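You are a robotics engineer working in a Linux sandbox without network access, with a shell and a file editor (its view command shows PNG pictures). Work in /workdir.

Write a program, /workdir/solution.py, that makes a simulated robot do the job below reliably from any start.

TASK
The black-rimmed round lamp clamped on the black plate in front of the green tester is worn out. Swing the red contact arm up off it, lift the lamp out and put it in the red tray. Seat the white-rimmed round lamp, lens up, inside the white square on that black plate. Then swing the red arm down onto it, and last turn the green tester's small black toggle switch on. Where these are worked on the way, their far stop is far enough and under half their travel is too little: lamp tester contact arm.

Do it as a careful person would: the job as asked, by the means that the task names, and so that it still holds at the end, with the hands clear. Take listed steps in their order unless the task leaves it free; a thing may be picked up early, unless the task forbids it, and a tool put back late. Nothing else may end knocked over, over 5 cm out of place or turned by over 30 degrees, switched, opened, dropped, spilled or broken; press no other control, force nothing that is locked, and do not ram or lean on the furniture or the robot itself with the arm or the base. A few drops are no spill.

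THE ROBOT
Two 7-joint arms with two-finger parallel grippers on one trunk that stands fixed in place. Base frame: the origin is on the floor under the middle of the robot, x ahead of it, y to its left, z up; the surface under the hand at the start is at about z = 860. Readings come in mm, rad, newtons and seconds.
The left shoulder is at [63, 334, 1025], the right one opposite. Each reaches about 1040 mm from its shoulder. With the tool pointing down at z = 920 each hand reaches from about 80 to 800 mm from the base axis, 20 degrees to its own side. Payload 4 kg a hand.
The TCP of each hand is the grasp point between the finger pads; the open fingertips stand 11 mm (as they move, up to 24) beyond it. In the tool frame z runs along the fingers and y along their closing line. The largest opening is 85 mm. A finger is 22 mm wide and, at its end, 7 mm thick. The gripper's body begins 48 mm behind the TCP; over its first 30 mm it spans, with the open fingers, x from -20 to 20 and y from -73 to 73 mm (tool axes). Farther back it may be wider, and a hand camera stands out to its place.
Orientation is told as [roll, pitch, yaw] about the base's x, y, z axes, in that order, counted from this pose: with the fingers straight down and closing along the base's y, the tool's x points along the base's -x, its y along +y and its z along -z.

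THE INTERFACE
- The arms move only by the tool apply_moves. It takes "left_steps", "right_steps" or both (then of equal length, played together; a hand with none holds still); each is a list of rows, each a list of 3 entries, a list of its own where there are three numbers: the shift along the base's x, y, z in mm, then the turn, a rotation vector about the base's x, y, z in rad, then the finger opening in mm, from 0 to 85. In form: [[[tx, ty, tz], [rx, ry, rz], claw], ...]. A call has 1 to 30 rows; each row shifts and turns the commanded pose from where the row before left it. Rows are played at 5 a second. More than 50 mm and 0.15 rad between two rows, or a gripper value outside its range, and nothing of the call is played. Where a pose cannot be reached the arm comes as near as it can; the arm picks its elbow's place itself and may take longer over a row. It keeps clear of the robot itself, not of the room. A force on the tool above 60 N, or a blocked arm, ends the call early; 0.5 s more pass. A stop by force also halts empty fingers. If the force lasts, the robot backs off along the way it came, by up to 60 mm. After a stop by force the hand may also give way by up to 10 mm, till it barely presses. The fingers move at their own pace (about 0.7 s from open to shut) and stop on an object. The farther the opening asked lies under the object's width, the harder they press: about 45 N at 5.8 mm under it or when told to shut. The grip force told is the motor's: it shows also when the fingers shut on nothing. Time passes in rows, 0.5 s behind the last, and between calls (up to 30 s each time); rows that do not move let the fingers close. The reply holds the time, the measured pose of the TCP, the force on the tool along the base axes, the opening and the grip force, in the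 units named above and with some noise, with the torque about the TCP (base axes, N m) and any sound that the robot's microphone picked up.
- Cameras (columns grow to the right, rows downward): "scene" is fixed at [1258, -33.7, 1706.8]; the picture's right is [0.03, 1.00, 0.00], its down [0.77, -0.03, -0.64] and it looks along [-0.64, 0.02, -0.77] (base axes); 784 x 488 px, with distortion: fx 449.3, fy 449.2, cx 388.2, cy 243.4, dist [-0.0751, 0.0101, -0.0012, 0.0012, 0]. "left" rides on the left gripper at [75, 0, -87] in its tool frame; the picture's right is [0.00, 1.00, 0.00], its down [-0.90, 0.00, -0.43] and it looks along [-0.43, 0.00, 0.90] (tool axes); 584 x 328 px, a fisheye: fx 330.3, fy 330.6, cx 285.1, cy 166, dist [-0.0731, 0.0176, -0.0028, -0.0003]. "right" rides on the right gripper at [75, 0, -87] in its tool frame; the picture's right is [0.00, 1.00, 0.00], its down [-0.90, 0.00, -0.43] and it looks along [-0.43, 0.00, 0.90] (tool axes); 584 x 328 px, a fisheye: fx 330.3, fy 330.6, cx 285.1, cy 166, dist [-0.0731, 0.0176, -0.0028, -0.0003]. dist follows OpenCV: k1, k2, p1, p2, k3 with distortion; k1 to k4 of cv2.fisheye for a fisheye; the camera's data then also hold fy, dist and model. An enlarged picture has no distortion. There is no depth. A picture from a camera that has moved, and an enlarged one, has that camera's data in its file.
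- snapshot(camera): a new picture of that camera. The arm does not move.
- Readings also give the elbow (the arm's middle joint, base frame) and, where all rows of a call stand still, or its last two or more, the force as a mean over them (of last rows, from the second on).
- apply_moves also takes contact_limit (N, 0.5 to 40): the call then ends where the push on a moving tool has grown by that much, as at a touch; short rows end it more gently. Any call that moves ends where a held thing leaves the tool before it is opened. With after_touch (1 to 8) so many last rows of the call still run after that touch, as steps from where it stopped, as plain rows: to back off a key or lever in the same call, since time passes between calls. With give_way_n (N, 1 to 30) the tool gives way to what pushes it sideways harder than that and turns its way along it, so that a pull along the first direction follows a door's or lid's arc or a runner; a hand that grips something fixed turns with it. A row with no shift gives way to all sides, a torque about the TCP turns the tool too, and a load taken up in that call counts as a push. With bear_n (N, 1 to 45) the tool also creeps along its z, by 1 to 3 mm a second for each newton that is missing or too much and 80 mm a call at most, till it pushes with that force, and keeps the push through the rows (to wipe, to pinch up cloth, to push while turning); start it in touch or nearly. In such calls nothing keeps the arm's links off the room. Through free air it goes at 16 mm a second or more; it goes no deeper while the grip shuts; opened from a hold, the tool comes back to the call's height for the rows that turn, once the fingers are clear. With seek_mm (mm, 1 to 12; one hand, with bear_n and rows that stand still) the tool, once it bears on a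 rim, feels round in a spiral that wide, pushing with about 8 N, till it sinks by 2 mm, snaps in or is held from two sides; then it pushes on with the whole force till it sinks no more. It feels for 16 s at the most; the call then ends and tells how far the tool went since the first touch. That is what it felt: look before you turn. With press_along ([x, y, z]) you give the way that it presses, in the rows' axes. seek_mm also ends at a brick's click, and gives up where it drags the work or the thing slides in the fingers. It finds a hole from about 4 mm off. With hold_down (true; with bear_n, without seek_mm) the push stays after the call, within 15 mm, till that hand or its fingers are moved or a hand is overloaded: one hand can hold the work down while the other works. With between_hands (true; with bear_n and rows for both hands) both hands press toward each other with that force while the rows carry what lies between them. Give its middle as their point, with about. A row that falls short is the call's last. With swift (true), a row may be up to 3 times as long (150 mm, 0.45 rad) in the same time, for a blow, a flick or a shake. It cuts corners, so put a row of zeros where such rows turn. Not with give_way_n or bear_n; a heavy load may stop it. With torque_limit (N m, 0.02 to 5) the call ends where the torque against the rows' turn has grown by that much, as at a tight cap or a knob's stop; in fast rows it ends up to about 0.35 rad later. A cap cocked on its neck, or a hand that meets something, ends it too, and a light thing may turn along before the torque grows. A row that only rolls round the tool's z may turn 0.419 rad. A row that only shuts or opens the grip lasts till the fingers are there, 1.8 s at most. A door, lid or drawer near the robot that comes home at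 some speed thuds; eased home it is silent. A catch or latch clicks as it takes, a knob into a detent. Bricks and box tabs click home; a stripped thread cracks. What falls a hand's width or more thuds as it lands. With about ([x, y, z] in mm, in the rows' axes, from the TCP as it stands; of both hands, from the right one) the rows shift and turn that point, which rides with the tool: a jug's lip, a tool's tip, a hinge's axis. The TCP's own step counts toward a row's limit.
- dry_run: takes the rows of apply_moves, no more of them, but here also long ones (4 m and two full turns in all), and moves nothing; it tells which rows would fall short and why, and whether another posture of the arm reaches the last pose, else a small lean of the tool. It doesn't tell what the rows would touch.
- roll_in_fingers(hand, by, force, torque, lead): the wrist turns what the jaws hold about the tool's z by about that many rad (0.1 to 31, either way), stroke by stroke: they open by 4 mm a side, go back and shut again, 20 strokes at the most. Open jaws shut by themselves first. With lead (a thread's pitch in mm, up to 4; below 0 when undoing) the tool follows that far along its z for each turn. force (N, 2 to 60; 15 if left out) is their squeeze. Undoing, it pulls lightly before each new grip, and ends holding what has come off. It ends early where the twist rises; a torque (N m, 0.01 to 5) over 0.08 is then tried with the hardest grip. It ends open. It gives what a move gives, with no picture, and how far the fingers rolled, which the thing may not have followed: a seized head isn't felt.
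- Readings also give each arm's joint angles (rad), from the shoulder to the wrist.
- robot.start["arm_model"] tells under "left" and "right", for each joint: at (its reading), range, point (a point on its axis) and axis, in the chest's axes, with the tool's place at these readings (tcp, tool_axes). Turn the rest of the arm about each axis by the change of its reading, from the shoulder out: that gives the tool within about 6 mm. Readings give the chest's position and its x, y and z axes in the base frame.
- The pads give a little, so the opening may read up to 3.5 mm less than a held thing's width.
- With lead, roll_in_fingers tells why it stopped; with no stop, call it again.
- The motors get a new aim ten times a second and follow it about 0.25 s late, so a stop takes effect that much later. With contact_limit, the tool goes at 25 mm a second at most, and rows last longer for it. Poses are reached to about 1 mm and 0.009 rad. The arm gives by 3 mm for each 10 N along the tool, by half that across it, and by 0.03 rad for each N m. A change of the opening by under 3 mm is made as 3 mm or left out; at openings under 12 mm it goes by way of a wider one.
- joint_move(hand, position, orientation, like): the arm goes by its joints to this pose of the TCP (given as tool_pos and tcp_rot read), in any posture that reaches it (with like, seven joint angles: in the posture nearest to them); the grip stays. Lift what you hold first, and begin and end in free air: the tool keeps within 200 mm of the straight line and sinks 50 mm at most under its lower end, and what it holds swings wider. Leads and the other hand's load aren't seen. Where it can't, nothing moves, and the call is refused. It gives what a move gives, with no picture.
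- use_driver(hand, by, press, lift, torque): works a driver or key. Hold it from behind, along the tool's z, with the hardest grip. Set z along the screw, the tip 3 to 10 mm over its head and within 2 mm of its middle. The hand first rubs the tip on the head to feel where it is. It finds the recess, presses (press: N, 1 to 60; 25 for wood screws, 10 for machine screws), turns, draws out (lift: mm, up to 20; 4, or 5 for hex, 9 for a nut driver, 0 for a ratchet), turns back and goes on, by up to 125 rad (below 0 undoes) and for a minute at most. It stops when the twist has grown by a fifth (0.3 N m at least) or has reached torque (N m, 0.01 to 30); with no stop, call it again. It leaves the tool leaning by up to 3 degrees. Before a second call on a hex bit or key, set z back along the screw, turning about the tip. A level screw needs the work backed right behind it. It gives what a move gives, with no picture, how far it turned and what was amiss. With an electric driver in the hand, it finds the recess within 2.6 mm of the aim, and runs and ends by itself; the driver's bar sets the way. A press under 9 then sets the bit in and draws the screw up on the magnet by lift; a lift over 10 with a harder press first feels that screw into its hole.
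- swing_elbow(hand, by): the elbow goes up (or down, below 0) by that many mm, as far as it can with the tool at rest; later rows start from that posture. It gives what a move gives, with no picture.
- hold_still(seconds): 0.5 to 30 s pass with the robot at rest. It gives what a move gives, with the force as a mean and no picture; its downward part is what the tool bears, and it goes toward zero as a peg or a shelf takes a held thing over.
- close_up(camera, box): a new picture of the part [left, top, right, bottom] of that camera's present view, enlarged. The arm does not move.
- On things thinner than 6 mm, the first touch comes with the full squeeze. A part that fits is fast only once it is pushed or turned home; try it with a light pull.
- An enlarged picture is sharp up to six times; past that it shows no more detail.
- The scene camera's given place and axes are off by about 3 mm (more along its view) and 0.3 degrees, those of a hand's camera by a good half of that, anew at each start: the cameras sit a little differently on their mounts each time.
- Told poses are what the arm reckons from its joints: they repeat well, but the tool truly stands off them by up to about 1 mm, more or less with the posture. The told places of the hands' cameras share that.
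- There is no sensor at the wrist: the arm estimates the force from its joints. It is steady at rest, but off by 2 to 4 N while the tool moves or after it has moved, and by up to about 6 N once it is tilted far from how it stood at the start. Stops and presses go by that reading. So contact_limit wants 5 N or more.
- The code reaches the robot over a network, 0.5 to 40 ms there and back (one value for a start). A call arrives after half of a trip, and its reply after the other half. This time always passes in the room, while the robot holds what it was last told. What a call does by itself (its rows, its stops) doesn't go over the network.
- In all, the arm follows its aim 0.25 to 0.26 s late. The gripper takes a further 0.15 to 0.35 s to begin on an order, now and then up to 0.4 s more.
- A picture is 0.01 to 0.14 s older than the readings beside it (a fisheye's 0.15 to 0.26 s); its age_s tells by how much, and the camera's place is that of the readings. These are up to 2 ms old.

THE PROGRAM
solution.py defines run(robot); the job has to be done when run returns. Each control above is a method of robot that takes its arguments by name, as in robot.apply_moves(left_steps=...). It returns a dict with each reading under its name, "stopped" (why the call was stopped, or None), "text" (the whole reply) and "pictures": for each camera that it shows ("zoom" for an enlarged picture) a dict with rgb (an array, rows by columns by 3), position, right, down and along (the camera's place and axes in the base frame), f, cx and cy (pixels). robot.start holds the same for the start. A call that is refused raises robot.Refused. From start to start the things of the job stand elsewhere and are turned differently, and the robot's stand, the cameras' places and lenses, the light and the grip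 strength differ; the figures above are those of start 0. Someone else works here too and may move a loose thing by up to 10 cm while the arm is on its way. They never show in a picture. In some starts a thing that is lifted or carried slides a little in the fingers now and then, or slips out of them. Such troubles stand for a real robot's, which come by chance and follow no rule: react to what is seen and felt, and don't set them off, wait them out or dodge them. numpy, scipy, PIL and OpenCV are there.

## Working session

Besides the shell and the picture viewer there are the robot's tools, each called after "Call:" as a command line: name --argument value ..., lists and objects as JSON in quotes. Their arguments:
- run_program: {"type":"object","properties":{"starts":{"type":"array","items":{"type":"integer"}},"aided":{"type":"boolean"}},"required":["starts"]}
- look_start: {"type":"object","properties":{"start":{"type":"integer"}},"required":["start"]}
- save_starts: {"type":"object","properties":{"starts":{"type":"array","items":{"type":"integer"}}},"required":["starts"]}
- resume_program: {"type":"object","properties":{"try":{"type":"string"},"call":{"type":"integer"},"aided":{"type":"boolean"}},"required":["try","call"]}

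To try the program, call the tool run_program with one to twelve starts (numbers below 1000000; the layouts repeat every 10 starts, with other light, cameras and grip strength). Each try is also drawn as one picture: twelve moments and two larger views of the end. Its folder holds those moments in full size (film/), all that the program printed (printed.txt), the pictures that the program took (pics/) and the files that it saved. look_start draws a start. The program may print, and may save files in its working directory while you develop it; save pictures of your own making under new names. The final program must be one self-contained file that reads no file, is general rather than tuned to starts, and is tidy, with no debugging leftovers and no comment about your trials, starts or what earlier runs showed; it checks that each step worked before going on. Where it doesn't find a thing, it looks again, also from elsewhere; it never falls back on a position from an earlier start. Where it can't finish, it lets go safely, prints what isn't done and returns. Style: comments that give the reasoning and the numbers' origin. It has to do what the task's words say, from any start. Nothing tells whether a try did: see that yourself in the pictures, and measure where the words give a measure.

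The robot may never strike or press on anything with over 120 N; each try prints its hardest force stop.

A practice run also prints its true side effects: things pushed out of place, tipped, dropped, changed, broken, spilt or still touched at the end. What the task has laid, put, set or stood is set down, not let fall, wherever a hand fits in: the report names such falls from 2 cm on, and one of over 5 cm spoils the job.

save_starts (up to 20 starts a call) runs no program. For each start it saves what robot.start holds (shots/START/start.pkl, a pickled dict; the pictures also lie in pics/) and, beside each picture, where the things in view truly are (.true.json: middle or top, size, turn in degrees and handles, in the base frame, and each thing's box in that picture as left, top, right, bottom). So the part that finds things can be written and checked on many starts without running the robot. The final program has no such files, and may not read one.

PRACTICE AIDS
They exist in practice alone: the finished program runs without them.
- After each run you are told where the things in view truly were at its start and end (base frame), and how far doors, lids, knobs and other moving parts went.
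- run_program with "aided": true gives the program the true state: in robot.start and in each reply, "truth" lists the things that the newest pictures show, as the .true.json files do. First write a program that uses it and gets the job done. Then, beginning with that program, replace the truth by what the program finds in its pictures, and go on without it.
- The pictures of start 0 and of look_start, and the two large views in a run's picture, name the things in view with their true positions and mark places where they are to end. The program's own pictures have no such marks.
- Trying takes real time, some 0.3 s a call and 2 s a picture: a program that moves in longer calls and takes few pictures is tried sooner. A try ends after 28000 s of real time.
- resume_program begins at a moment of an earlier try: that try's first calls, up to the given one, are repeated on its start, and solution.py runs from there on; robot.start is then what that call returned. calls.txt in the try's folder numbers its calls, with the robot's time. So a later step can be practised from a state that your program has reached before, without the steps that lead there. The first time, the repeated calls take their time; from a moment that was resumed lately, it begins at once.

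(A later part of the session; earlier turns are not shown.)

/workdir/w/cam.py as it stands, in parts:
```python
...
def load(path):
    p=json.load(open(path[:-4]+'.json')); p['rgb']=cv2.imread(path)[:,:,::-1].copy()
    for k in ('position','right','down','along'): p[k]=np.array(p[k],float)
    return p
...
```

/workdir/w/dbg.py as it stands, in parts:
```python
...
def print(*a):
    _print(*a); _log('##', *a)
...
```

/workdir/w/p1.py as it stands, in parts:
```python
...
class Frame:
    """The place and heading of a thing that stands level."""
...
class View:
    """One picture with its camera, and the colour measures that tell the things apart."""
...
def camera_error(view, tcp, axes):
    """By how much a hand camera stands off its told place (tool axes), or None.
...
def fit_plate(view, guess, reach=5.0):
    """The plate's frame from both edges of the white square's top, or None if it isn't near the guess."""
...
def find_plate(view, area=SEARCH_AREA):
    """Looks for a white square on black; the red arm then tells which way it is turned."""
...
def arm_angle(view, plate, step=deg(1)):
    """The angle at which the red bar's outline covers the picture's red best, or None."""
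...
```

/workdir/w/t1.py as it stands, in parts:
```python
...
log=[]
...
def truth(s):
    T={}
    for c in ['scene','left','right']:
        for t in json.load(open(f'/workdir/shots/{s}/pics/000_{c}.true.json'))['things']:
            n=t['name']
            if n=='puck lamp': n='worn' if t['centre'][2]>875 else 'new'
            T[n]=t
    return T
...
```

```bash
cd /workdir; cat w/p3.py
```

```text
# --------------------------------------------------------------------------------------------- job

LEAN = deg(40)
TIP_AHEAD = 3.6             # the leaning fingers' lowest corner lies this far ahead of the TCP
AROUND_LAMP = 77.0          # 5.5 mm to spare on each side, and the fingertips still meet the fence
SQUEEZE, RELEASE = 50.0, 71.0
GRIP_HEIGHT = 3.5           # fingertips above the lamp's underside, where nothing is in their way
CARRY_HEIGHT = 40.0         # of the lamp over the bench: clears the trays, and a slip is no long fall
BESIDE_NEST = np.array([0.0, 130.0, 0.0])       # there a carried lamp is clear of plate and arm
SHUT_TIP = np.array([11.0, 0.0, 24.0])          # a corner of the shut fingers' end, in tool axes
OVERRUN = 12.0              # aimed past a lever's stop; the robot's arm yields that much to some 12 N
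LEVER_LIMIT = 25.0
ATTEMPTS = 6


def tip_drop(opening):
    """How far the leaning fingers end below the TCP; they reach farther out as they shut."""
    return np.interp(opening, [62, 66, 74, 77, 85], [21.4, 20.8, 19.2, 18.5, 15.7])


def on_bar(angle, along, above):
    """A point that rides with the red bar (plate frame), measured from its hinge and middle line."""
    return HINGE + Rotation.from_rotvec([0, -angle, 0]).apply([along, 0.0, above])


class Job:
    def __init__(self, robot):
        self.robot = robot
        self.hands = Hand(robot, "left"), Hand(robot, "right")
        self.lamp_hand, self.arm_hand = self.hands
        self.plate = None           # as last seen by any camera
        self.nest = None            # the same, as the lamp hand saw it from straight above
        self.last_seen = {}         # where each lamp should be now
        self.hang = 0.0             # of the held lamp's underside below the TCP

    # Finding things

    def search(self, name, find):
        """Looks for a thing anywhere: by the scene camera, with the hands away, then from above."""
        hand = self.lamp_hand
        for _ in range(2):
            found = find(View(self.robot.snapshot(camera="scene")["pictures"]["scene"]))
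            if found is not None:
                return found
            if hand.holds_lamp:
                hand.go(hand.aim - 100 * level(hand.outward(hand.aim)) + 40 * UP)
            else:
                hand.park()
        for distance, bearing in ((550, 0), (550, 25), (650, 45), (800, 35), (800, 15), (800, -5)):
            heading = hand.side * deg(bearing)
            spot = np.r_[hand.shoulder[:2], BENCH_Z] + distance * level(heading)
            found = find(hand.look_at(spot, tool_axes(heading, LEAN)))
            if found is not None:
                return found
        raise Unfinished(f"the {name} is nowhere to be seen")

    def see_plate(self, hand, point, axes):
        """Looks at a point of the plate's frame and fits that frame anew; returns the picture."""
        view = hand.look_at(self.plate.to_base(point), axes)
        plate = fit_plate(view, self.plate) or find_plate(view, around(self.plate.origin, 150))
        if plate is None:
            self.plate = self.search("plate", find_plate)
            raise Setback("the plate was not where it had been seen")
        self.plate = plate
        return view

    def over_plate(self, place, margin=0.0):
        x, y, _ = self.plate.from_base(place)
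        return PLATE[0] - margin < x < PLATE[2] + margin and PLATE[1] - margin < y < PLATE[3] + margin

    def toward_tester(self):
        return self.plate.yaw - np.pi / 2

    def locate(self, lamp):
        """Looks at a lamp from the travel height; returns its underside's middle and the picture."""
        hand, guess = self.lamp_hand, self.last_seen.pop(lamp, None)
        for _ in range(4):
            if guess is None:
                guess = self.search(lamp.name, lambda view: find_lamp(view, lamp, BENCH_Z + 5))
            heading = self.toward_tester() if self.over_plate(guess, 20) else hand.outward(guess)
            view = hand.look_at(guess, tool_axes(heading, LEAN))
            foot = find_lamp(view, lamp, guess[2], around(guess, 200))
            if foot is not None and np.linalg.norm(foot - guess) < 40:      # else look at it squarely
                self.last_seen[lamp] = foot
                return foot, view
            guess = foot
        raise Setback(f"the {lamp.name} was not where it had been seen")

    # The contact arm and the toggle

    def see_arm(self):
        """The red arm's angle. Pictures tell it to 3 degrees, so near a stop it is taken to be there."""
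        view = self.see_plate(self.arm_hand, HINGE * [0.5, 0, 0], tool_axes(self.plate.yaw))
        angle = arm_angle(view, self.plate)
        if angle is None:
            raise Setback("the red arm was not seen")
        return next((stop for stop in (ARM_DOWN, ARM_UP) if abs(angle - stop) < deg(5)), angle)

    def reach_in(self, hand, target, axes, opening):
        """Brings the fingers to a point of the plate's frame, along their length and feeling ahead."""
        hand.opening, target = opening, self.plate.to_base(target)
        hand.settle(target - 45 * axes[:, 2], axes)
        if hand.go(target, step=5, touch=8):
            raise Setback("the fingers met something on their way in")

    def raise_arm(self, attempt):
        hand, axes, angle = self.arm_hand, tool_axes(self.plate.yaw), self.see_arm()
        if angle == ARM_UP:
            hand.park()
            return True
        if angle < deg(70):
            # The tool stays upright and the bar pivots between the pads' ends, 19 mm below the TCP.
            path = [on_bar(a, 55, -3) + [5, 0, 19] for a in np.linspace(angle, ARM_UP, 22)]
            self.reach_in(hand, path[0], axes, 40.0)
            # It is 16 mm wide. A light pinch lets it pivot, a harder one is for a stiff hinge.
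            hand.rest(max(13.0 - 1.5 * attempt, 10.0))
            if hand.width < 14:
                raise Setback("the fingers missed the red arm")
            hand.follow(self.plate.to_base(path[1:]), touch=LEVER_LIMIT)
            hand.rest(40.0)
        # The pads hold the bar back a little, so shut fingers push its end home, 4 mm above its pin.
        clear, home = (HINGE + [x + SHUT_TIP[0], 0, 68 + SHUT_TIP[2]] for x in (42, 5 - OVERRUN))
        hand.settle(self.plate.to_base(clear), axes)
        hand.rest(0.0)
        hand.go(self.plate.to_base(home), step=3, touch=LEVER_LIMIT)
        hand.go(self.plate.to_base(clear), step=10)
        return False

    def lower_arm(self, attempt):
        hand, axes = self.arm_hand, tool_axes(self.plate.yaw)
        if attempt == 0:
            self.lamp_hand.park()
        angle = self.see_arm()
        if angle == ARM_DOWN:
            hand.park()
            return True
        # The shut fingers' front edge pushes on the bar's back, 62 mm out, starting 12 mm behind it.
        path = [on_bar(a, 62, BAR[2][1]) + SHUT_TIP * [-1, 0, 1]
                for a in np.linspace(angle + 12 / 62, ARM_DOWN - OVERRUN / 62, 28)]
        self.reach_in(hand, path[0], axes, 0.0)
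        hand.follow(self.plate.to_base(path[1:]), touch=LEVER_LIMIT)
        hand.go(hand.aim + 25 * UP, step=10)
        return False

    def switch_on(self, attempt):
        hand = self.lamp_hand
        view = self.see_plate(hand, [TOGGLE_END[0], -45, 0], tool_axes(self.toward_tester(), LEAN))
        if display_shows_text(view, self.plate):
            hand.park()
            return True
        # Shut fingers lift the toggle with their upper side, 11 mm from their ends. Leaning 52
        # degrees, that side is flat enough to carry it and the hand still clears the plate.
        axes = tool_axes(self.toward_tester(), deg(52))
        under = TOGGLE_END - self.plate.axes.T @ axes @ (SHUT_TIP - [0, 0, 11]) - 6 * UP
        self.reach_in(hand, under, axes, 0.0)
        # It snaps over half way. A stiff one bends the robot's arm more, so it needs a longer stroke.
        hand.go(hand.aim + (6 + TOGGLE_TRAVEL + 4 * attempt) * UP, step=2, touch=LEVER_LIMIT)
        hand.go(hand.aim - 40 * axes[:, 2], step=10)
        return False

    # Lamps

    def free_heading(self, view, foot):
        """The heading, within the wrist's easy range, that leaves the fingers the most room."""
        hand, spots = self.lamp_hand, clutter(view, foot)

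        def cost(turn):
            heading = hand.outward(foot) + turn
            along, across = spots @ level(heading), abs(spots @ level(heading + np.pi / 2))
            # Seen from above: the fingers with 6 mm to spare, and their wider linkage higher up.
            fingers = np.sum((across < 58) & (along > -32) & (along < 24))
            linkage = np.sum((across < 80) & (along > -70) & (along < 5))
            far = not hand.reaches(foot + 80 * UP, tool_axes(heading, LEAN))
            return 1e6 * far + fingers + 0.1 * linkage + 5 * abs(turn)

        return hand.outward(foot) + min(deg(np.arange(-70, 71, 5)), key=cost)

    def pick(self, lamp, foot, view):
        """Takes a lamp by its rim and lifts it to the carrying height, clear of the plate."""
        hand, on_plate = self.lamp_hand, self.over_plate(foot, 20)
        heading = self.toward_tester() if on_plate else self.free_heading(view, foot)
        axes = tool_axes(heading, LEAN)

        def tcp(tips):
            return np.r_[(foot - TIP_AHEAD * level(heading))[:2], tips + tip_drop(hand.opening)]

        # From the hover the camera looks straight down on the lamp, so its height doesn't matter.
        hover = tcp(foot[2] + 40)
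        hand.go(hover + (TRAVEL_Z - hover[2]) * axes[:, 2] / axes[2, 2], axes)
        hand.settle(hover, axes)
        view = hand.view()
        foot = fit_lamp(view, lamp, foot)
        if foot is None:
            raise Setback(f"the {lamp.name} has been moved")
        if on_plate:
            self.nest = fit_plate(view, self.plate) or self.nest

        hand.opening = AROUND_LAMP
        hand.settle(tcp(foot[2] + LAMP_HEIGHT + 6), axes, step=10)
        touched = hand.go(tcp(foot[2] - 5), step=1, touch=TOUCH)
        ground = hand.position[2] - tip_drop(hand.opening)
        if ground > foot[2] + LAMP_HEIGHT - 2:
            raise Setback(f"a finger landed on something beside the {lamp.name}")
        # Unless the fingertips stand on something higher, like the fence, they tell the lamp's level.
        underside = ground if touched and ground < foot[2] + 3 else foot[2]
        hand.go(np.r_[hand.aim[:2], max(ground, underside + GRIP_HEIGHT) + tip_drop(2 * LAMP_RADIUS - 2)])
        hand.rest(SQUEEZE)
        if not HELD_WIDTHS[0] < hand.width < HELD_WIDTHS[1]:
            raise Setback(f"the fingers missed the {lamp.name}")
        hand.holds_lamp, self.hang = True, hand.position[2] - underside
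        hand.go(np.r_[hand.aim[:2], self.carry_z()], step=5)
        if on_plate:
            hand.go(np.r_[self.plate.to_base(BESIDE_NEST)[:2], self.carry_z()], step=20)

    def carry_z(self):
        return self.plate.origin[2] - PLATE_HEIGHT + CARRY_HEIGHT + self.hang

    def release(self, lamp):
        """Opens just enough to be free of the lamp and lifts the fingers straight out."""
        hand = self.lamp_hand
        hand.holds_lamp = False
        self.last_seen[lamp] = hand.position - self.hang * UP
        hand.rest(RELEASE)
        hand.go(hand.aim + 30 * UP, step=8)

    def tray_pose(self, tray):
        """How to put the lamp into the tray: (level TCP position, heading, lean, room for the fingers).

        The open fingers are 97 mm wide over their backs, more than the tray is inside, so they have
        to stand askew in it. Where the arm cannot reach that, only their thin ends may dip in.
        """
        hand, poses = self.lamp_hand, []
        for lean in LEAN + deg([0, 12, 24]):
            for shift in (0, -10, 10, -20, 20):
                place = tray.to_base([shift, 0, 0])
                for turn in deg(np.arange(-70, 71, 5)):
                    heading = hand.outward(place) + turn
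                    position = np.r_[(place - TIP_AHEAD * level(heading))[:2], self.carry_z()]
                    if hand.reaches(position, tool_axes(heading, lean)):
                        corners = Frame(*place, heading).to_base(
                            [(along, side * across, 0) for along, across in ((17, 43), (-17, 43), (10, 49), (-13, 49))
                             for side in (1, -1)])
                        room = np.min(TRAY_INNER - abs(tray.from_base(corners)[:, :2]))
                        merit = (min(room, 10) if room > 4 else 0) - abs(turn) - abs(shift) / 20
                        poses.append((merit, position, heading, lean, room))
            if poses:
                return max(poses, key=lambda pose: pose[0])[1:]
        raise Unfinished("the red tray is out of reach")

    def put_in_tray(self):
        hand, bench = self.lamp_hand, self.plate.origin[2] - PLATE_HEIGHT
        tray = None
        for _ in range(4):
            guess = tray or self.search("red tray", lambda view: find_tray(view, bench))
            position, heading, lean, room = self.tray_pose(guess)
            # From 70 mm short of it the lamp hides little of the tray.
            hand.settle(position - 70 * level(heading), tool_axes(heading, lean), step=20)
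            tray = find_tray(hand.view(), bench, around(guess.origin, 250))
            if tray is None or np.linalg.norm(tray.origin - guess.origin) > 30:
                continue
            position, heading, lean, room = self.tray_pose(tray)
            hand.settle(position, tool_axes(heading, lean), step=20)
            tray, planned = fit_tray(hand.view(), tray), tray
            if tray is not None and np.linalg.norm(tray.origin - planned.origin) < 6:
                break
        else:
            raise Unfinished("the red tray was not where it had been seen")
        # The fingers are thin over their last 7 mm; from there the lamp is 13 mm over the floor.
        lowest = bench + TRAY_FLOOR + self.hang - 4 if room > 4 else bench + TRAY_HEIGHT - 7 + tip_drop(hand.width)
        hand.go(np.r_[hand.aim[:2], lowest], step=1.5, touch=TOUCH)
        self.release(WORN)

    def seat(self):
        hand, axes = self.lamp_hand, tool_axes(self.toward_tester(), LEAN)
        hand.settle(np.r_[self.nest.to_base(BESIDE_NEST)[:2], self.carry_z()], axes, step=20)
        # Lamp and nest are both measured from straight above, so the camera's error cancels.
        foot = fit_lamp(hand.view(), NEW, hand.position + TIP_AHEAD * level(self.toward_tester()) - self.hang * UP, 8)
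        if foot is None:
            raise Setback(f"the {NEW.name} is not level in the fingers")
        above = (self.nest.origin + hand.position - foot)[:2]
        hand.go(np.r_[above, self.carry_z()], step=20)
        hand.settle(np.r_[above, self.nest.origin[2] + self.hang + SQUARE_HEIGHT + 7], axes, step=5)
        hand.go(np.r_[hand.aim[:2], self.nest.origin[2] + self.hang - 5], step=1, touch=TOUCH)
        self.release(NEW)

    def discard_worn(self, attempt):
        foot, view = self.locate(WORN)
        tray = find_tray(view, BENCH_Z, around(foot, 180))
        if tray is not None and all(abs(tray.from_base(foot)[:2]) < TRAY_INNER - LAMP_RADIUS + 8):
            return True
        self.pick(WORN, foot, view)
        self.put_in_tray()
        return False

    def seat_new(self, attempt):
        foot, view = self.locate(NEW)
        plate = fit_plate(view, self.plate) if self.over_plate(foot) else None
        # The lamp has 3 mm of play in the square; any farther out it would lie on the fence.
        if plate is not None and all(abs(plate.from_base(foot)[:2]) < 2.7):
            return True
        self.pick(NEW, foot, view)
        self.seat()
        return False

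    # The whole

    def prepare(self, attempt):
        for hand in self.hands:
            hand.view()
            hand.park()
        self.plate = self.nest = self.search("plate", find_plate)
        if level(self.toward_tester())[1] > 0:
            self.arm_hand, self.lamp_hand = self.hands
        self.last_seen[WORN] = self.plate.origin
        return True

    def let_go(self):
        """Sets down what is held, opens the fingers and draws the hands back."""
        for hand in self.hands:
            try:
                if hand.holds_lamp:
                    hand.holds_lamp = False
                    hand.go(np.r_[hand.aim[:2], BENCH_Z + self.hang - 5], step=2, touch=TOUCH)
                if hand.aim[2] < TRAVEL_Z - 5:
                    hand.rest(min(hand.width + 12, WIDE_OPEN))
                    hand.go(hand.aim + 15 * UP, step=5)
                    hand.rise()
            except Setback as setback:
                print(f"While drawing back, {setback}.")

    def carry_out(self, step):
        """Repeats a step until it sees that its goal is reached; each step looks before it acts."""
        for attempt in range(ATTEMPTS):
            try:
                if step(attempt):
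                    return
            except Setback as setback:
                print(f"Trying again: {setback}.")
                self.let_go()
        raise Unfinished(f"it did not work in {ATTEMPTS} attempts")


def run(robot):
    job = Job(robot)
    steps = [("find the tester's plate", job.prepare),
             ("swing the red arm up", job.raise_arm),
             (f"put the {WORN.name} in the red tray", job.discard_worn),
             (f"seat the {NEW.name} in the white square", job.seat_new),
             ("swing the red arm down", job.lower_arm),
             ("turn the toggle switch on", job.switch_on)]
    for index, (_, step) in enumerate(steps):
        try:
            job.carry_out(step)
        except (Unfinished, robot.Refused) as reason:
            job.let_go()
            print(f"Stopped: {reason}. Not done: {'; '.join(name for name, _ in steps[index:])}.")
            return
    print("The job is done.")
```

```bash
cd /workdir; cat runs/010_start4/log.txt | cut -c1-220; ls runs/010_start4/pics; cat w/t6.py; cat w/cam.py
```

```text
1 carry_out>prepare>view snapshot {'camera': 'left'}
2 carry_out>prepare>park l [ 463.   304.2 1149.8] [-4.4 -0. ] F [-1.2  1.1  0.3] w 85.3 0.1   [0.084, 0.216, 0.031, 1.279, -0.007, 1.646, 0.023]
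3 carry_out>prepare>view snapshot {'camera': 'right'}
4 carry_out>prepare>park r [ 463.  -303.5 1150.2] [ 4.4 -0.1] F [-0.9 -0.7  0.5] w 85.3 0.0   [0.089, 0.216, 0.035, 1.278, -0.007, 1.649, 0.021]
5 carry_out>prepare>search snapshot {'camera': 'scene'}
6 see_plate>look_at>settle>go r [ 540.5 -176.6 1030.5] [-0.1 -0.1] F [-2.9 -0.2  2.1] w 85.3 0.0   
7 see_arm>see_plate>look_at>settle>rest r [ 539.6 -177.3 1029.4] [ 0. -0.] F [-3.5  0.7  0.6] w 85.3 0.2   
8 out>raise_arm>see_arm>see_plate>look_at>view snapshot {'camera': 'right'}
9 raise_arm>reach_in>settle>go r [ 515.6 -175.7  983.9] [-0.1  0.2] F [-1.5 -1.2  1.5] w 40.3 0.0   
10 carry_out>raise_arm>reach_in>settle>rest r [ 515.6 -175.7  983.8] [-0.1  0.2] F [-1.5 -1.2  1.4] w 40.3 0.0   
11 carry_out>raise_arm>reach_in>go r [ 515.2 -176.3  938.6] [-0.1  0.2] F [-2.2  1.2  3.2] w 40.3 0.0   
12 carry_out>raise_arm>rest r [ 515.7 -175.1  939.5] [-0.1  0.2] F [0.8 1.5 1.7] w 15.8 16.6   
13 carry_out>raise_arm r [ 474.3 -175.3  993.1] [-0.1  2.3] F [15.4  0.6 12. ] w 15.8 17.3   
14 carry_out>raise_arm>rest r [ 474.  -175.3  993.2] [-0.1  2.4] F [-0.8 -1.1  0.7] w 39.6 0.0   
15 carry_out>raise_arm>settle>go r [ 509.6 -175.7 1001.4] [-0.1  0.2] F [-1.7 -0.5  1.3] w 39.6 0.1   
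16 carry_out>raise_arm>settle>rest r [ 509.2 -175.7 1001.4] [-0.1  0.3] F [-2.7 -0.2  1.8] w 39.6 0.1   
17 carry_out>raise_arm>rest r [ 509.2 -175.8 1001.4] [-0.1 -0.1] F [-2.7 -0.2 -0.1] w 0.0 33.9   
18 carry_out>raise_arm>go r [ 459.9 -176.  1001.6] [-0.1 -0.1] F [-0.6 -0.8  0.5] w 0.0 34.0   
19 carry_out>raise_arm>go r [ 508.8 -176.2 1001. ] [-0.1 -0.2] F [-2.3 -1.1  0.3] w 0.0 33.6   
20 see_plate>look_at>rise>go r [ 509.1 -175.6 1030. ] [-0.1  0.3] F [-1.   0.2 -0.6] w 85.0 0.2   
21 see_plate>look_at>settle>go r [ 540.6 -176.  1029.8] [-0.1  0.1] F [-1.8 -2.2  0.3] w 85.0 0.0   
22 see_arm>see_plate>look_at>settle>rest r [ 540.2 -175.7 1029.7] [-0.1  0.3] F [-1.2 -1.8 -0.4] w 85.0 0.0   
23 out>raise_arm>see_arm>see_plate>look_at>view snapshot {'camera': 'right'}
24 raise_arm>reach_in>settle>go r [ 494.8 -176.1 1016.4] [-0.   0.3] F [-3.8 -0.3  2.1] w 40.3 0.0   
25 carry_out>raise_arm>reach_in>settle>rest r [ 494.8 -176.1 1016.3] [-0.   0.3] F [-3.9 -0.3  2. ] w 40.3 0.0   
26 raise_arm>reach_in>settle>go r [ 494.9 -174.1 1016.7] [ 0.4 -0.4] F [-0.5  0.1  1.4] w 40.3 0.0   
27 carry_out>raise_arm>reach_in>settle>rest r [ 494.9 -173.9 1016.7] [ 0.3 -0.2] F [-1.   0.4  1.7] w 40.3 0.1   
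28 carry_out>raise_arm>reach_in>go r [ 495.1 -173.9  971.7] [ 0.3 -0.2] F [-0.8 -0.5  0.5] w 40.3 0.2   
29 carry_out>raise_arm>rest r [ 495.  -175.   971.2] [ 0.2 -0.2] F [-1.  -2.2  2. ] w 15.8 26.1   
30 carry_out>raise_arm r [ 471.4 -174.9  985. ] [0.  1.3] F [ 9.9 -2.3  1.5] w 15.8 26.5   
31 carry_out>raise_arm>rest r [ 471.4 -174.9  985. ] [0.  1.3] F [-3.1 -1.1  2.4] w 40.3 0.0   
32 carry_out>raise_arm>settle>go r [ 508.7 -174.4 1000.6] [-0.  -0.3] F [-1.5 -0.7  1.4] w 40.3 0.1   
33 carry_out>raise_arm>settle>rest r [ 509.1 -174.2 1001.2] [-0.  -0.1] F [-1.1 -0.5  2.1] w 40.3 0.1   
34 carry_out>raise_arm>rest r [ 509.1 -174.2 1001.2] [-0.  -0.1] F [-1.1 -0.6  2.2] w 0.0 28.3   
35 carry_out>raise_arm>go r [ 468.3 -173.9 1004.7] [-0.1  1.3] F [15.4  1.2  3.1] w 0.0 31.3   
36 carry_out>raise_arm>go r [ 508.6 -174.  1000.6] [ 0.  -0.2] F [-2.4 -1.1  3.1] w 0.0 27.8   
37 see_plate>look_at>rise>go r [ 508.8 -173.8 1029.9] [-0.   0.1] F [-1.   0.  -0.1] w 85.3 0.1   
38 see_plate>look_at>settle>go r [ 539.8 -173.7 1030. ] [0. 0.] F [-2.3 -1.3 -0.8] w 85.3 0.1   
39 see_arm>see_plate>look_at>settle>rest r [ 539.9 -173.7 1029.9] [-0.   0.1] F [-2.4 -1.8 -0.9] w 85.3 0.1   
40 see_plate>look_at>settle>go r [ 540.8 -174.4 1030.5] [ 0.6 -0.3] F [-1.8 -1.   1.2] w 85.3 0.0   
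41 see_arm>see_plate>look_at>settle>rest r [ 540.9 -174.6 1030.4] [ 0.5 -0.3] F [-1.6 -1.1  1.1] w 85.3 0.0   
42 out>raise_arm>see_arm>see_plate>look_at>view snapshot {'camera': 'right'}
43 carry_out>raise_arm>settle>go r [ 509.7 -174.9 1001.8] [ 0.5 -0.2] F [-1.5 -1.5  1.5] w 85.3 0.1   
44 carry_out>raise_arm>settle>rest r [ 510.  -175.  1001.6] [ 0.5 -0.3] F [-1.3 -1.6  1.3] w 85.3 0.1   
45 carry_out>raise_arm>rest r [ 510.  -175.  1001.5] [ 0.5 -0.3] F [-1.3 -1.6  1.3] w 0.0 33.3   
46 carry_out>raise_arm>go r [ 468.7 -175.3 1001.4] [0.2 0.8] F [12.5  1.2  0.7] w 0.0 32.0   
47 carry_out>raise_arm>go r [ 509.9 -176.  1000.4] [ 0.4 -0.4] F [-1.6 -0.3  1.7] w 0.0 34.0   
48 see_plate>look_at>rise>go r [ 509.3 -175.6 1030.7] [ 0.4 -0.1] F [-2.  -2.5  1.4] w 85.0 0.0   
49 see_plate>look_at>settle>go r [ 541.8 -175.1 1030.6] [ 0.4 -0.2] F [-2.1 -2.   0.9] w 85.0 0.0   
50 see_arm>see_plate>look_at>settle>rest r [ 541.1 -175.5 1029.9] [ 0.4 -0.1] F [-3.  -3.2  2.5] w 85.0 0.0   
51 out>raise_arm>see_arm>see_plate>look_at>view snapshot {'camera': 'right'}
52 carry_out>raise_arm>settle>go r [ 509.7 -175.2 1002.3] [0.4 0. ] F [-2.7 -1.9 -1.2] w 85.0 0.0   
53 carry_out>raise_arm>settle>rest r [ 509.9 -175.3 1001.8] [ 0.4 -0.1] F [-1.9 -2.9 -0.9] w 85.0 0.1   
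54 carry_out>raise_arm>rest r [ 509.8 -175.3 1001.7] [ 0.4 -0.1] F [-1.9 -2.9 -0.9] w 0.0 34.1   
55 carry_out>raise_arm>go r [ 468.2 -175.4 1002. ] [0.2 1. ] F [11.5  0.   0.9] w 0.0 31.6   
56 carry_out>raise_arm>go r [ 509.6 -175.5 1001.9] [ 0.4 -0.2] F [-1.7 -1.4  1. ] w 0.0 33.8   
57 see_plate>look_at>rise>go r [ 509.8 -175.2 1030.4] [ 0.4 -0.2] F [-1.2 -0.3  1.5] w 85.0 0.1   
58 see_plate>look_at>settle>go r [ 540.4 -175.3 1030.5] [ 0.4 -0.3] F [-2.2 -1.3  0.5] w 85.0 0.0   
59 see_arm>see_plate>look_at>settle>rest r [ 540.  -175.3 1030.4] [ 0.4 -0.2] F [-2.9 -1.8  0.5] w 85.0 0.1   
60 see_plate>look_at>settle>go r [ 542.4 -174.3 1029.4] [ 0.4 -0.1] F [-1.5  0.1  0.2] w 85.0 0.1   
61 see_arm>see_plate>look_at>settle>rest r [ 542.4 -174.8 1030.3] [0.4 0.1] F [-1.5  0.4 -0.3] w 85.0 0.1   
62 out>raise_arm>see_arm>see_plate>look_at>view snapshot {'camera': 'right'}
63 carry_out>raise_arm>settle>go r [ 509.  -174.6 1001.1] [-0.2  0.2] F [-1.3 -1.8  1.8] w 85.0 0.1   
64 carry_out>raise_arm>settle>rest r [ 509.2 -174.8 1000.8] [-0.2  0. ] F [-1.2 -1.7  1.6] w 85.0 0.0   
65 carry_out>raise_arm>rest r [ 509.2 -174.9 1000.6] [-0.2 -0.2] F [-1.4 -0.8  2.6] w 0.0 34.0   
66 carry_out>raise_arm>go r [ 468.3 -175.1 1000.9] [-0.4  1. ] F [13.8  0.9  1.4] w 0.0 32.5   
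67 carry_out>raise_arm>go r [ 509.1 -175.4 1000.1] [-0.2 -0.3] F [-3.9  0.6 -0.4] w 0.0 33.4   
68 see_plate>look_at>rise>go r [ 508.8 -175.  1030. ] [-0.2  0. ] F [-1.2 -2.8 -0.1] w 85.3 0.1   
69 see_plate>look_at>settle>go r [ 541.  -175.3 1029.8] [-0.3 -0.2] F [-1.5 -0.5  0.8] w 85.3 0.0   
70 see_arm>see_plate>look_at>settle>rest r [ 541.1 -174.9 1029.6] [-0.3 -0.2] F [-1.6 -0.6  0.3] w 85.3 0.0   
71 out>raise_arm>see_arm>see_plate>look_at>view snapshot {'camera': 'right'}
72 carry_out>raise_arm>settle>go r [ 508.8 -174.6 1001.1] [-0.2 -0.1] F [-2.2 -1.   2.3] w 85.3 0.0   
73 carry_out>raise_arm>settle>rest r [ 509.1 -174.8 1001. ] [-0.3 -0.2] F [-1.6 -0.9  1.9] w 85.3 0.0   
74 carry_out>raise_arm>settle>go r [ 510.7 -174.8 1001.8] [-0.3 -0.2] F [-2.3 -0.4  2.4] w 85.3 0.1   
75 carry_out>raise_arm>settle>rest r [ 510.7 -174.7 1001.9] [-0.3 -0.2] F [-2.4 -0.4  2.4] w 85.3 0.2   
76 carry_out>raise_arm>rest r [ 510.7 -174.7 1001.9] [-0.3 -0.2] F [-2.3 -0.4  2.4] w 0.0 33.6   
77 carry_out>raise_arm>go r [ 468.3 -175.3 1002.7] [-0.1  1.1] F [14.7  0.1  0.6] w 0.0 32.3   
78 carry_out>raise_arm>go r [ 509.7 -175.  1001.5] [ 0.1 -0.1] F [-2.7 -0.7  2. ] w 0.0 33.4   
79 let_go>rest r [ 509.7 -174.9 1001.5] [0.1 0. ] F [-2.5 -0.2  2.1] w 11.9 0.1   
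80 let_go>go r [ 509.9 -174.2 1017.6] [0.1 0. ] F [-1.7 -1.9  0.6] w 11.9 0.0   
81 let_go>rise>go r [ 509.9 -174.4 1030.8] [0.1 0. ] F [-1.1  0.4  2.5] w 11.9 0.0   
## Stopped: it did not work in 6 attempts. Not done: swing the red arm up; put the black-rimmed lamp in the red tray; seat the white-rimmed lamp in the white square; swing the red arm down; turn the toggle switch on.
000_left.json
000_left.png
000_right.json
000_right.png
000_scene.json
000_scene.png
001_left.json
001_left.png
004_right.json
004_right.png
007_scene.json
007_scene.png
010_right.json
010_right.png
029_right.json
029_right.png
053_right.json
053_right.png
063_right.json
063_right.png
077_right.json
077_right.png
087_right.json
087_right.png
from t1 import *
from cam import load
import glob
for d,s in (('010_start4',4),('010_start6',6),('010_start1',1),('010_start3',3),('010_start5',5)):
    fs=[f for f in sorted(glob.glob(f'/workdir/runs/{d}/pics/*right.png'))][2:6]
    for f in fs:
        v=S.View(load(f)); N=truth(s)['lamp tester nest']['top']; p=S.fit_plate(v,S.Frame(*N,0))
        a=p and S.arm_angle(v,p)
        print(f[14:],p and np.r_[p.origin-N,np.degrees(p.yaw)],a and round(np.degrees(a)),log); log.clear()
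import numpy as np, cv2, json
def load(path):
    p=json.load(open(path[:-4]+'.json')); p['rgb']=cv2.imread(path)[:,:,::-1].copy()
    for k in ('position','right','down','along'): p[k]=np.array(p[k],float)
    return p
def project(pic,P):
    d=np.asarray(P,float)-pic['position']
    z=np.maximum(d@pic['along'],1e-3); x=d@pic['right']/z; y=d@pic['down']/z
    k=pic.get('dist')
    if k is not None:
        r2=x*x+y*y
        if pic.get('model')=='fisheye':
            r=np.sqrt(r2)+1e-12; t=np.arctan(r); t2=t*t
            s=t*(1+t2*(k[0]+t2*(k[1]+t2*(k[2]+t2*k[3]))))/r; x,y=x*s,y*s
        else:
            s=1+r2*(k[0]+r2*(k[1]+r2*k[4]))
            x,y=x*s+2*k[2]*x*y+k[3]*(r2+2*x*x), y*s+k[2]*(r2+2*y*y)+2*k[3]*x*y
    return np.stack([pic['cx']+pic['f']*x,pic['cy']+pic.get('fy',pic['f'])*y],-1)
def ray(pic,uv):
    uv=np.asarray(uv,float).reshape(-1,1,2)
    K=np.array([[pic['f'],0,pic['cx']],[0,pic.get('fy',pic['f']),pic['cy']],[0,0,1]])
    k=pic.get('dist')
    if k is None: n=cv2.undistortPoints(uv,K,None)
    elif pic.get('model')=='fisheye': n=cv2.fisheye.undistortPoints(uv,K,np.array(k[:4],float))
    else: n=cv2.undistortPoints(uv,K,np.array(k,float))
    n=n.reshape(-1,2)
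    return n[:,:1]*pic['right']+n[:,1:]*pic['down']+pic['along']
def onplane(pic,uv,axis,val):
    d=ray(pic,uv); return pic['position']+d*((val-pic['position'][axis])/d[:,axis:axis+1])
def tri(*obs):
    A=np.zeros((3,3));b=np.zeros(3)
    for pic,uv in obs:
        d=ray(pic,uv)[0]; d/=np.linalg.norm(d); M=np.eye(3)-np.outer(d,d); A+=M; b+=M@pic['position']
    return np.linalg.solve(A,b)
```

```bash
cd /workdir; cat w/t1.py; cat > w/t7.py <<'E'
from t1 import *
from cam import load
import glob, json
from scipy.spatial.transform import Rotation
def pose(p):
    A=np.column_stack([p[k] for k in ('right','down','along')])
    # tool axes from camera axes
    C=np.column_stack([[0,1,0],[-0.9,0,-0.43],[-0.43,0,0.9]]).astype(float)
    u,_,vt=np.linalg.svd(C); C=u@vt
    R=A@C.T
    return p['position']-R@S.CAMERA_ if False else R
for d,s in (('010_start4',4),('010_start6',6)):
    fs=[f for f in sorted(glob.glob(f'/workdir/runs/{d}/pics/*right.png'))]
    for f in fs:
        p=load(f); R=pose(p); tcp=p['position']-R@np.array([75.,0,-87])
        v=S.View(p); e=S.camera_error(v,tcp,R)
        N=truth(s)['lamp tester nest']['top']
        v=S.View(p, 0 if e is None else R@e)
        pl=S.fit_plate(v,S.Frame(*N,0))
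        a=pl and S.arm_angle(v,pl)
        print(f[14:],tcp,e,pl and np.r_[pl.origin-N,np.degrees(pl.yaw)],a and round(np.degrees(a)),log); log.clear()
E
python3 w/t7.py; cat runs/010_start4/pics/010_right.json
```

```text
import sys, pickle, json, time; sys.path.insert(0,'/workdir/w')
import importlib; import p1 as S; import numpy as np
from scipy.spatial.transform import Rotation as Rot
np.set_printoptions(precision=1,suppress=True,linewidth=200)
log=[]
of=S.View.fit
def fit(self,*a):
    v,s=of(self,*a); log.append(round(float(s),2)); return v,s
S.View.fit=fit
def truth(s):
    T={}
    for c in ['scene','left','right']:
        for t in json.load(open(f'/workdir/shots/{s}/pics/000_{c}.true.json'))['things']:
            n=t['name']
            if n=='puck lamp': n='worn' if t['centre'][2]>875 else 'new'
            T[n]=t
    return T
if __name__=='__main__':
  for s in map(int,sys.argv[1:]):
    d=pickle.load(open(f'/workdir/shots/{s}/start.pkl','rb')); T=truth(s)
    v=S.View(d['pictures']['scene']); t0=time.time(); out=[s]
    p=S.find_plate(v); out+=['P',None if p is None else np.r_[p.origin-T['lamp tester nest']['top'],np.degrees(S.wrap(p.yaw))],log[:]]; log.clear()
    for k,l in (('new',S.NEW),('worn',S.WORN)):
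        f=S.find_lamp(v,l,878. if l.worn else 860.); out+=[k,None if f is None else f+[0,0,5.5]-T[k]['centre'],log[:]]; log.clear()
    y=S.find_tray(v,860.); out+=['T',None if y is None else np.r_[y.origin[:2]-T['reject tray']['centre'][:2],(np.degrees(y.yaw)-T['reject tray']['yaw']+90)%180-90],log[:]]; log.clear()
    for h in ('left','right'):
        R=Rot.from_euler('xyz',d[h+'_tcp_rot']).as_matrix()@np.diag([-1,1,-1.])
        S.camera_error(S.View(d['pictures'][h]),np.array(d[h+'_tool_pos']),R)
    print(*[str(o).replace('np.float64','') for o in out],*map(float,log),round(time.time()-t0,1)); log.clear()
010_start4/pics/000_right.png [ 319.3 -196.2 1200.1] [-1.4  0.5  0.6] [-3.   0.8 -0.7  0.1] -2 [0.96, 0.96]
010_start4/pics/004_right.png [ 319.3 -196.2 1200.1] [-1.4  0.5  0.7] [-1.9  0.8 -1.7 -0.1] -2 [0.96, 0.96]
010_start4/pics/010_right.png [ 538.6 -177.5 1029.6] None [1.  0.4 0.2 0.1] 2 [0.66, 0.96]
010_start4/pics/029_right.png [ 538.9 -175.5 1029.5] None [ 0.9  0.7 -0.2  0.1] 50 [0.43, 1.0]
010_start4/pics/053_right.png [ 539.9 -174.6 1030.1] None [ 1.2  0.3 -0.   0.2] 89 [0.29, 1.0]
010_start4/pics/063_right.png [ 540.  -175.4 1030. ] None [1.  0.4 0.1 0.2] 89 [0.68, 1.0]
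010_start4/pics/077_right.png [ 541.2 -174.7 1029.9] None [ 1.   0.3 -0.1  0.2] 89 [0.04, 1.0]
010_start4/pics/087_right.png [ 540.1 -175.  1029.4] None [ 1.2  0.5 -0.   0.1] 89 [0.61, 1.0]
010_start6/pics/000_right.png [ 370.3 -273.3 1156.7] [-1.4  1.5 -0.2] [-2.4 -0.4 -2.3 -0.1] -4 [0.93, 0.73]
010_start6/pics/004_right.png [ 370.3 -273.3 1156.7] [-1.4  1.5 -0.1] [-2.2 -0.3 -2.5 -0.3] -4 [0.95, 0.73]
010_start6/pics/011_right.png [ 529.  -125.1 1030.6] None [ 2.9  1.8 -0.9  0.1] None [0.41, 0.96]
010_start6/pics/015_right.png [ 529.  -125.2 1030.5] None [ 3.   1.3 -0.9  0.1] None [0.61, 0.96]
010_start6/pics/019_right.png [ 529.  -125.2 1030.5] None [ 3.   1.3 -0.9  0.2] None [0.54, 0.96]
010_start6/pics/023_right.png [ 529.  -125.2 1030.5] None [ 3.   1.2 -1.   0.1] None [0.57, 0.96]
010_start6/pics/027_right.png [ 529.  -125.2 1030.5] None [ 3.   1.3 -0.9  0.2] None [0.55, 0.96]
010_start6/pics/031_right.png [ 529.  -125.2 1030.5] None [ 3.   1.3 -1.   0.1] None [0.57, 0.96]
{"position": [613.4, -177.3, 1116.7], "right": [-0.0, -1.0, 0.002], "down": [-0.9031, 0.0009, 0.4294], "along": [-0.4294, -0.0019, -0.9031], "f": 330.3, "cx": 285.1, "cy": 166.0, "fy": 330.6, "dist": [-0.0731, 0.0176, -0.0028, -0.0003], "model": "fisheye", "age_s": 0.243}
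```

```bash
cd /workdir; python3 w/mont.py 2 1168 runs/010_start4/pics/{004,010,029,053}_right.png; cat w/mont.py
```

```text
import sys, cv2, numpy as np, os
cols=int(sys.argv[1]); W=int(sys.argv[2]); ims=[]
for f in sys.argv[3:]:
    im=cv2.imread(f); im=cv2.resize(im,(W,int(im.shape[0]*W/im.shape[1])),interpolation=cv2.INTER_CUBIC if W>im.shape[1] else cv2.INTER_AREA)
    cv2.putText(im,os.path.basename(f)[:-4],(5,15),0,0.5,(255,0,255),1); ims.append(im)
rows=[]
for i in range(0,len(ims),cols):
    r=ims[i:i+cols]; H=max(x.shape[0] for x in r)
    r=[np.pad(x,((0,H-x.shape[0]),(0,0),(0,0))) for x in r]+[np.zeros((H,W,3),np.uint8)]*(cols-len(r))
    rows.append(np.hstack(r))
cv2.imwrite('/workdir/w/a.png',np.vstack(rows))
```

View /workdir/w/a.png

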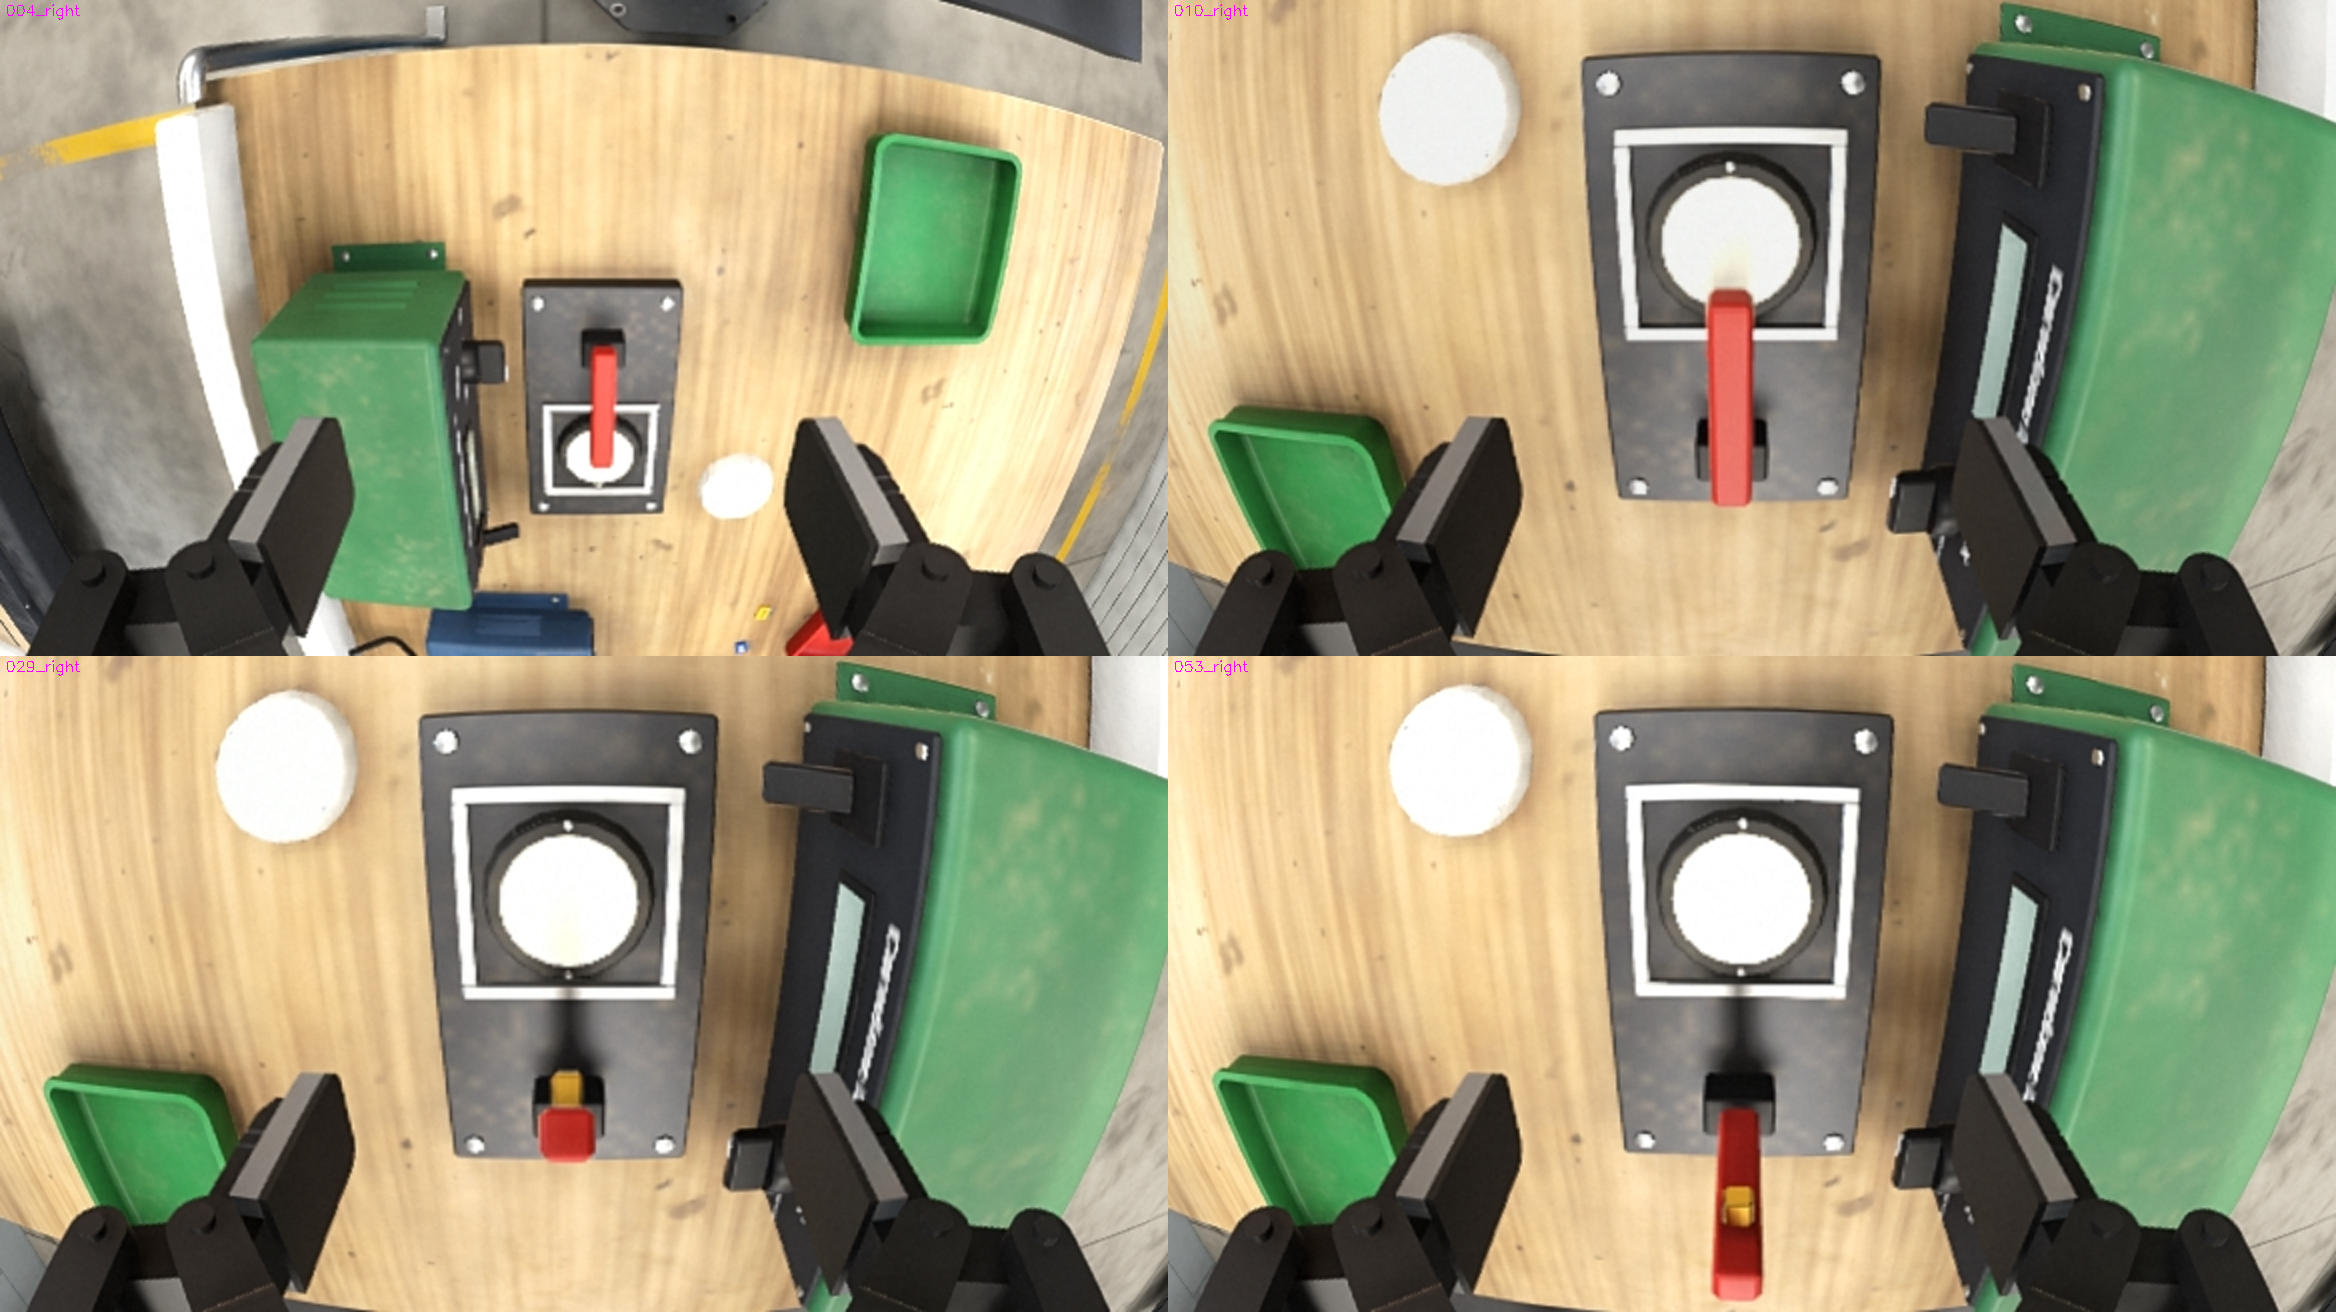

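```bash
cd /workdir; cat > w/t7.py <<'E'
from t1 import *
from cam import load
import glob, json
def pose(p):
    A=np.column_stack([p[k] for k in ('right','down','along')])
    C=np.column_stack([[0,1,0],[-0.9,0,-0.43],[-0.43,0,0.9]]).astype(float)
    u,_,vt=np.linalg.svd(C); C=u@vt
    R=A@C.T
    return p['position']-R@np.array([75.,0,-87]),R
for d,s in (('010_start4',4),('010_start6',6)):
    N=truth(s)['lamp tester nest']['top']
    p=load(f'/workdir/runs/{d}/pics/004_right.png'); e=S.camera_error(S.View(p),*pose(p))
    pl=S.find_plate(S.View(load(f'/workdir/runs/{d}/pics/007_scene.png'))); print('scene',pl.origin-N,np.degrees(pl.yaw)); log.clear()
    fs=[f for f in sorted(glob.glob(f'/workdir/runs/{d}/pics/*right.png'))][2:]
    for f in fs:
        p=load(f); tcp,R=pose(p)
        v=S.View(p, 0 if e is None else R@e)
        q=S.fit_plate(v,pl); pl=q or pl
        a=q and S.arm_angle(v,q)
        print(f[14:],q and np.r_[q.origin-N,np.degrees(q.yaw)],a and round(np.degrees(a)),log); log.clear()
E
python3 w/t7.py
```

```text
scene [ 5.2 -1.8 -0.9] -0.17692297229768428
010_start4/pics/010_right.png [-0.4 -0.1 -0.5  0.1] 2 [0.96]
010_start4/pics/029_right.png [-0.5  0.2 -0.9  0.1] 50 [1.0]
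010_start4/pics/053_right.png [-0.2 -0.2 -0.8  0.1] 89 [1.0]
010_start4/pics/063_right.png [-0.4 -0.1 -0.7  0.2] 89 [1.0]
010_start4/pics/077_right.png [-0.4 -0.2 -0.8  0.2] 89 [1.0]
010_start4/pics/087_right.png [-0.3  0.1 -0.8  0.1] 89 [1.0]
scene [-6.5 -1.7 -0.8] -0.05126160981034019
010_start6/pics/011_right.png None None [0.49]
010_start6/pics/015_right.png None None [0.49]
010_start6/pics/019_right.png None None [0.49]
010_start6/pics/023_right.png None None [0.49]
010_start6/pics/027_right.png None None [0.49]
010_start6/pics/031_right.png None None [0.49]
```

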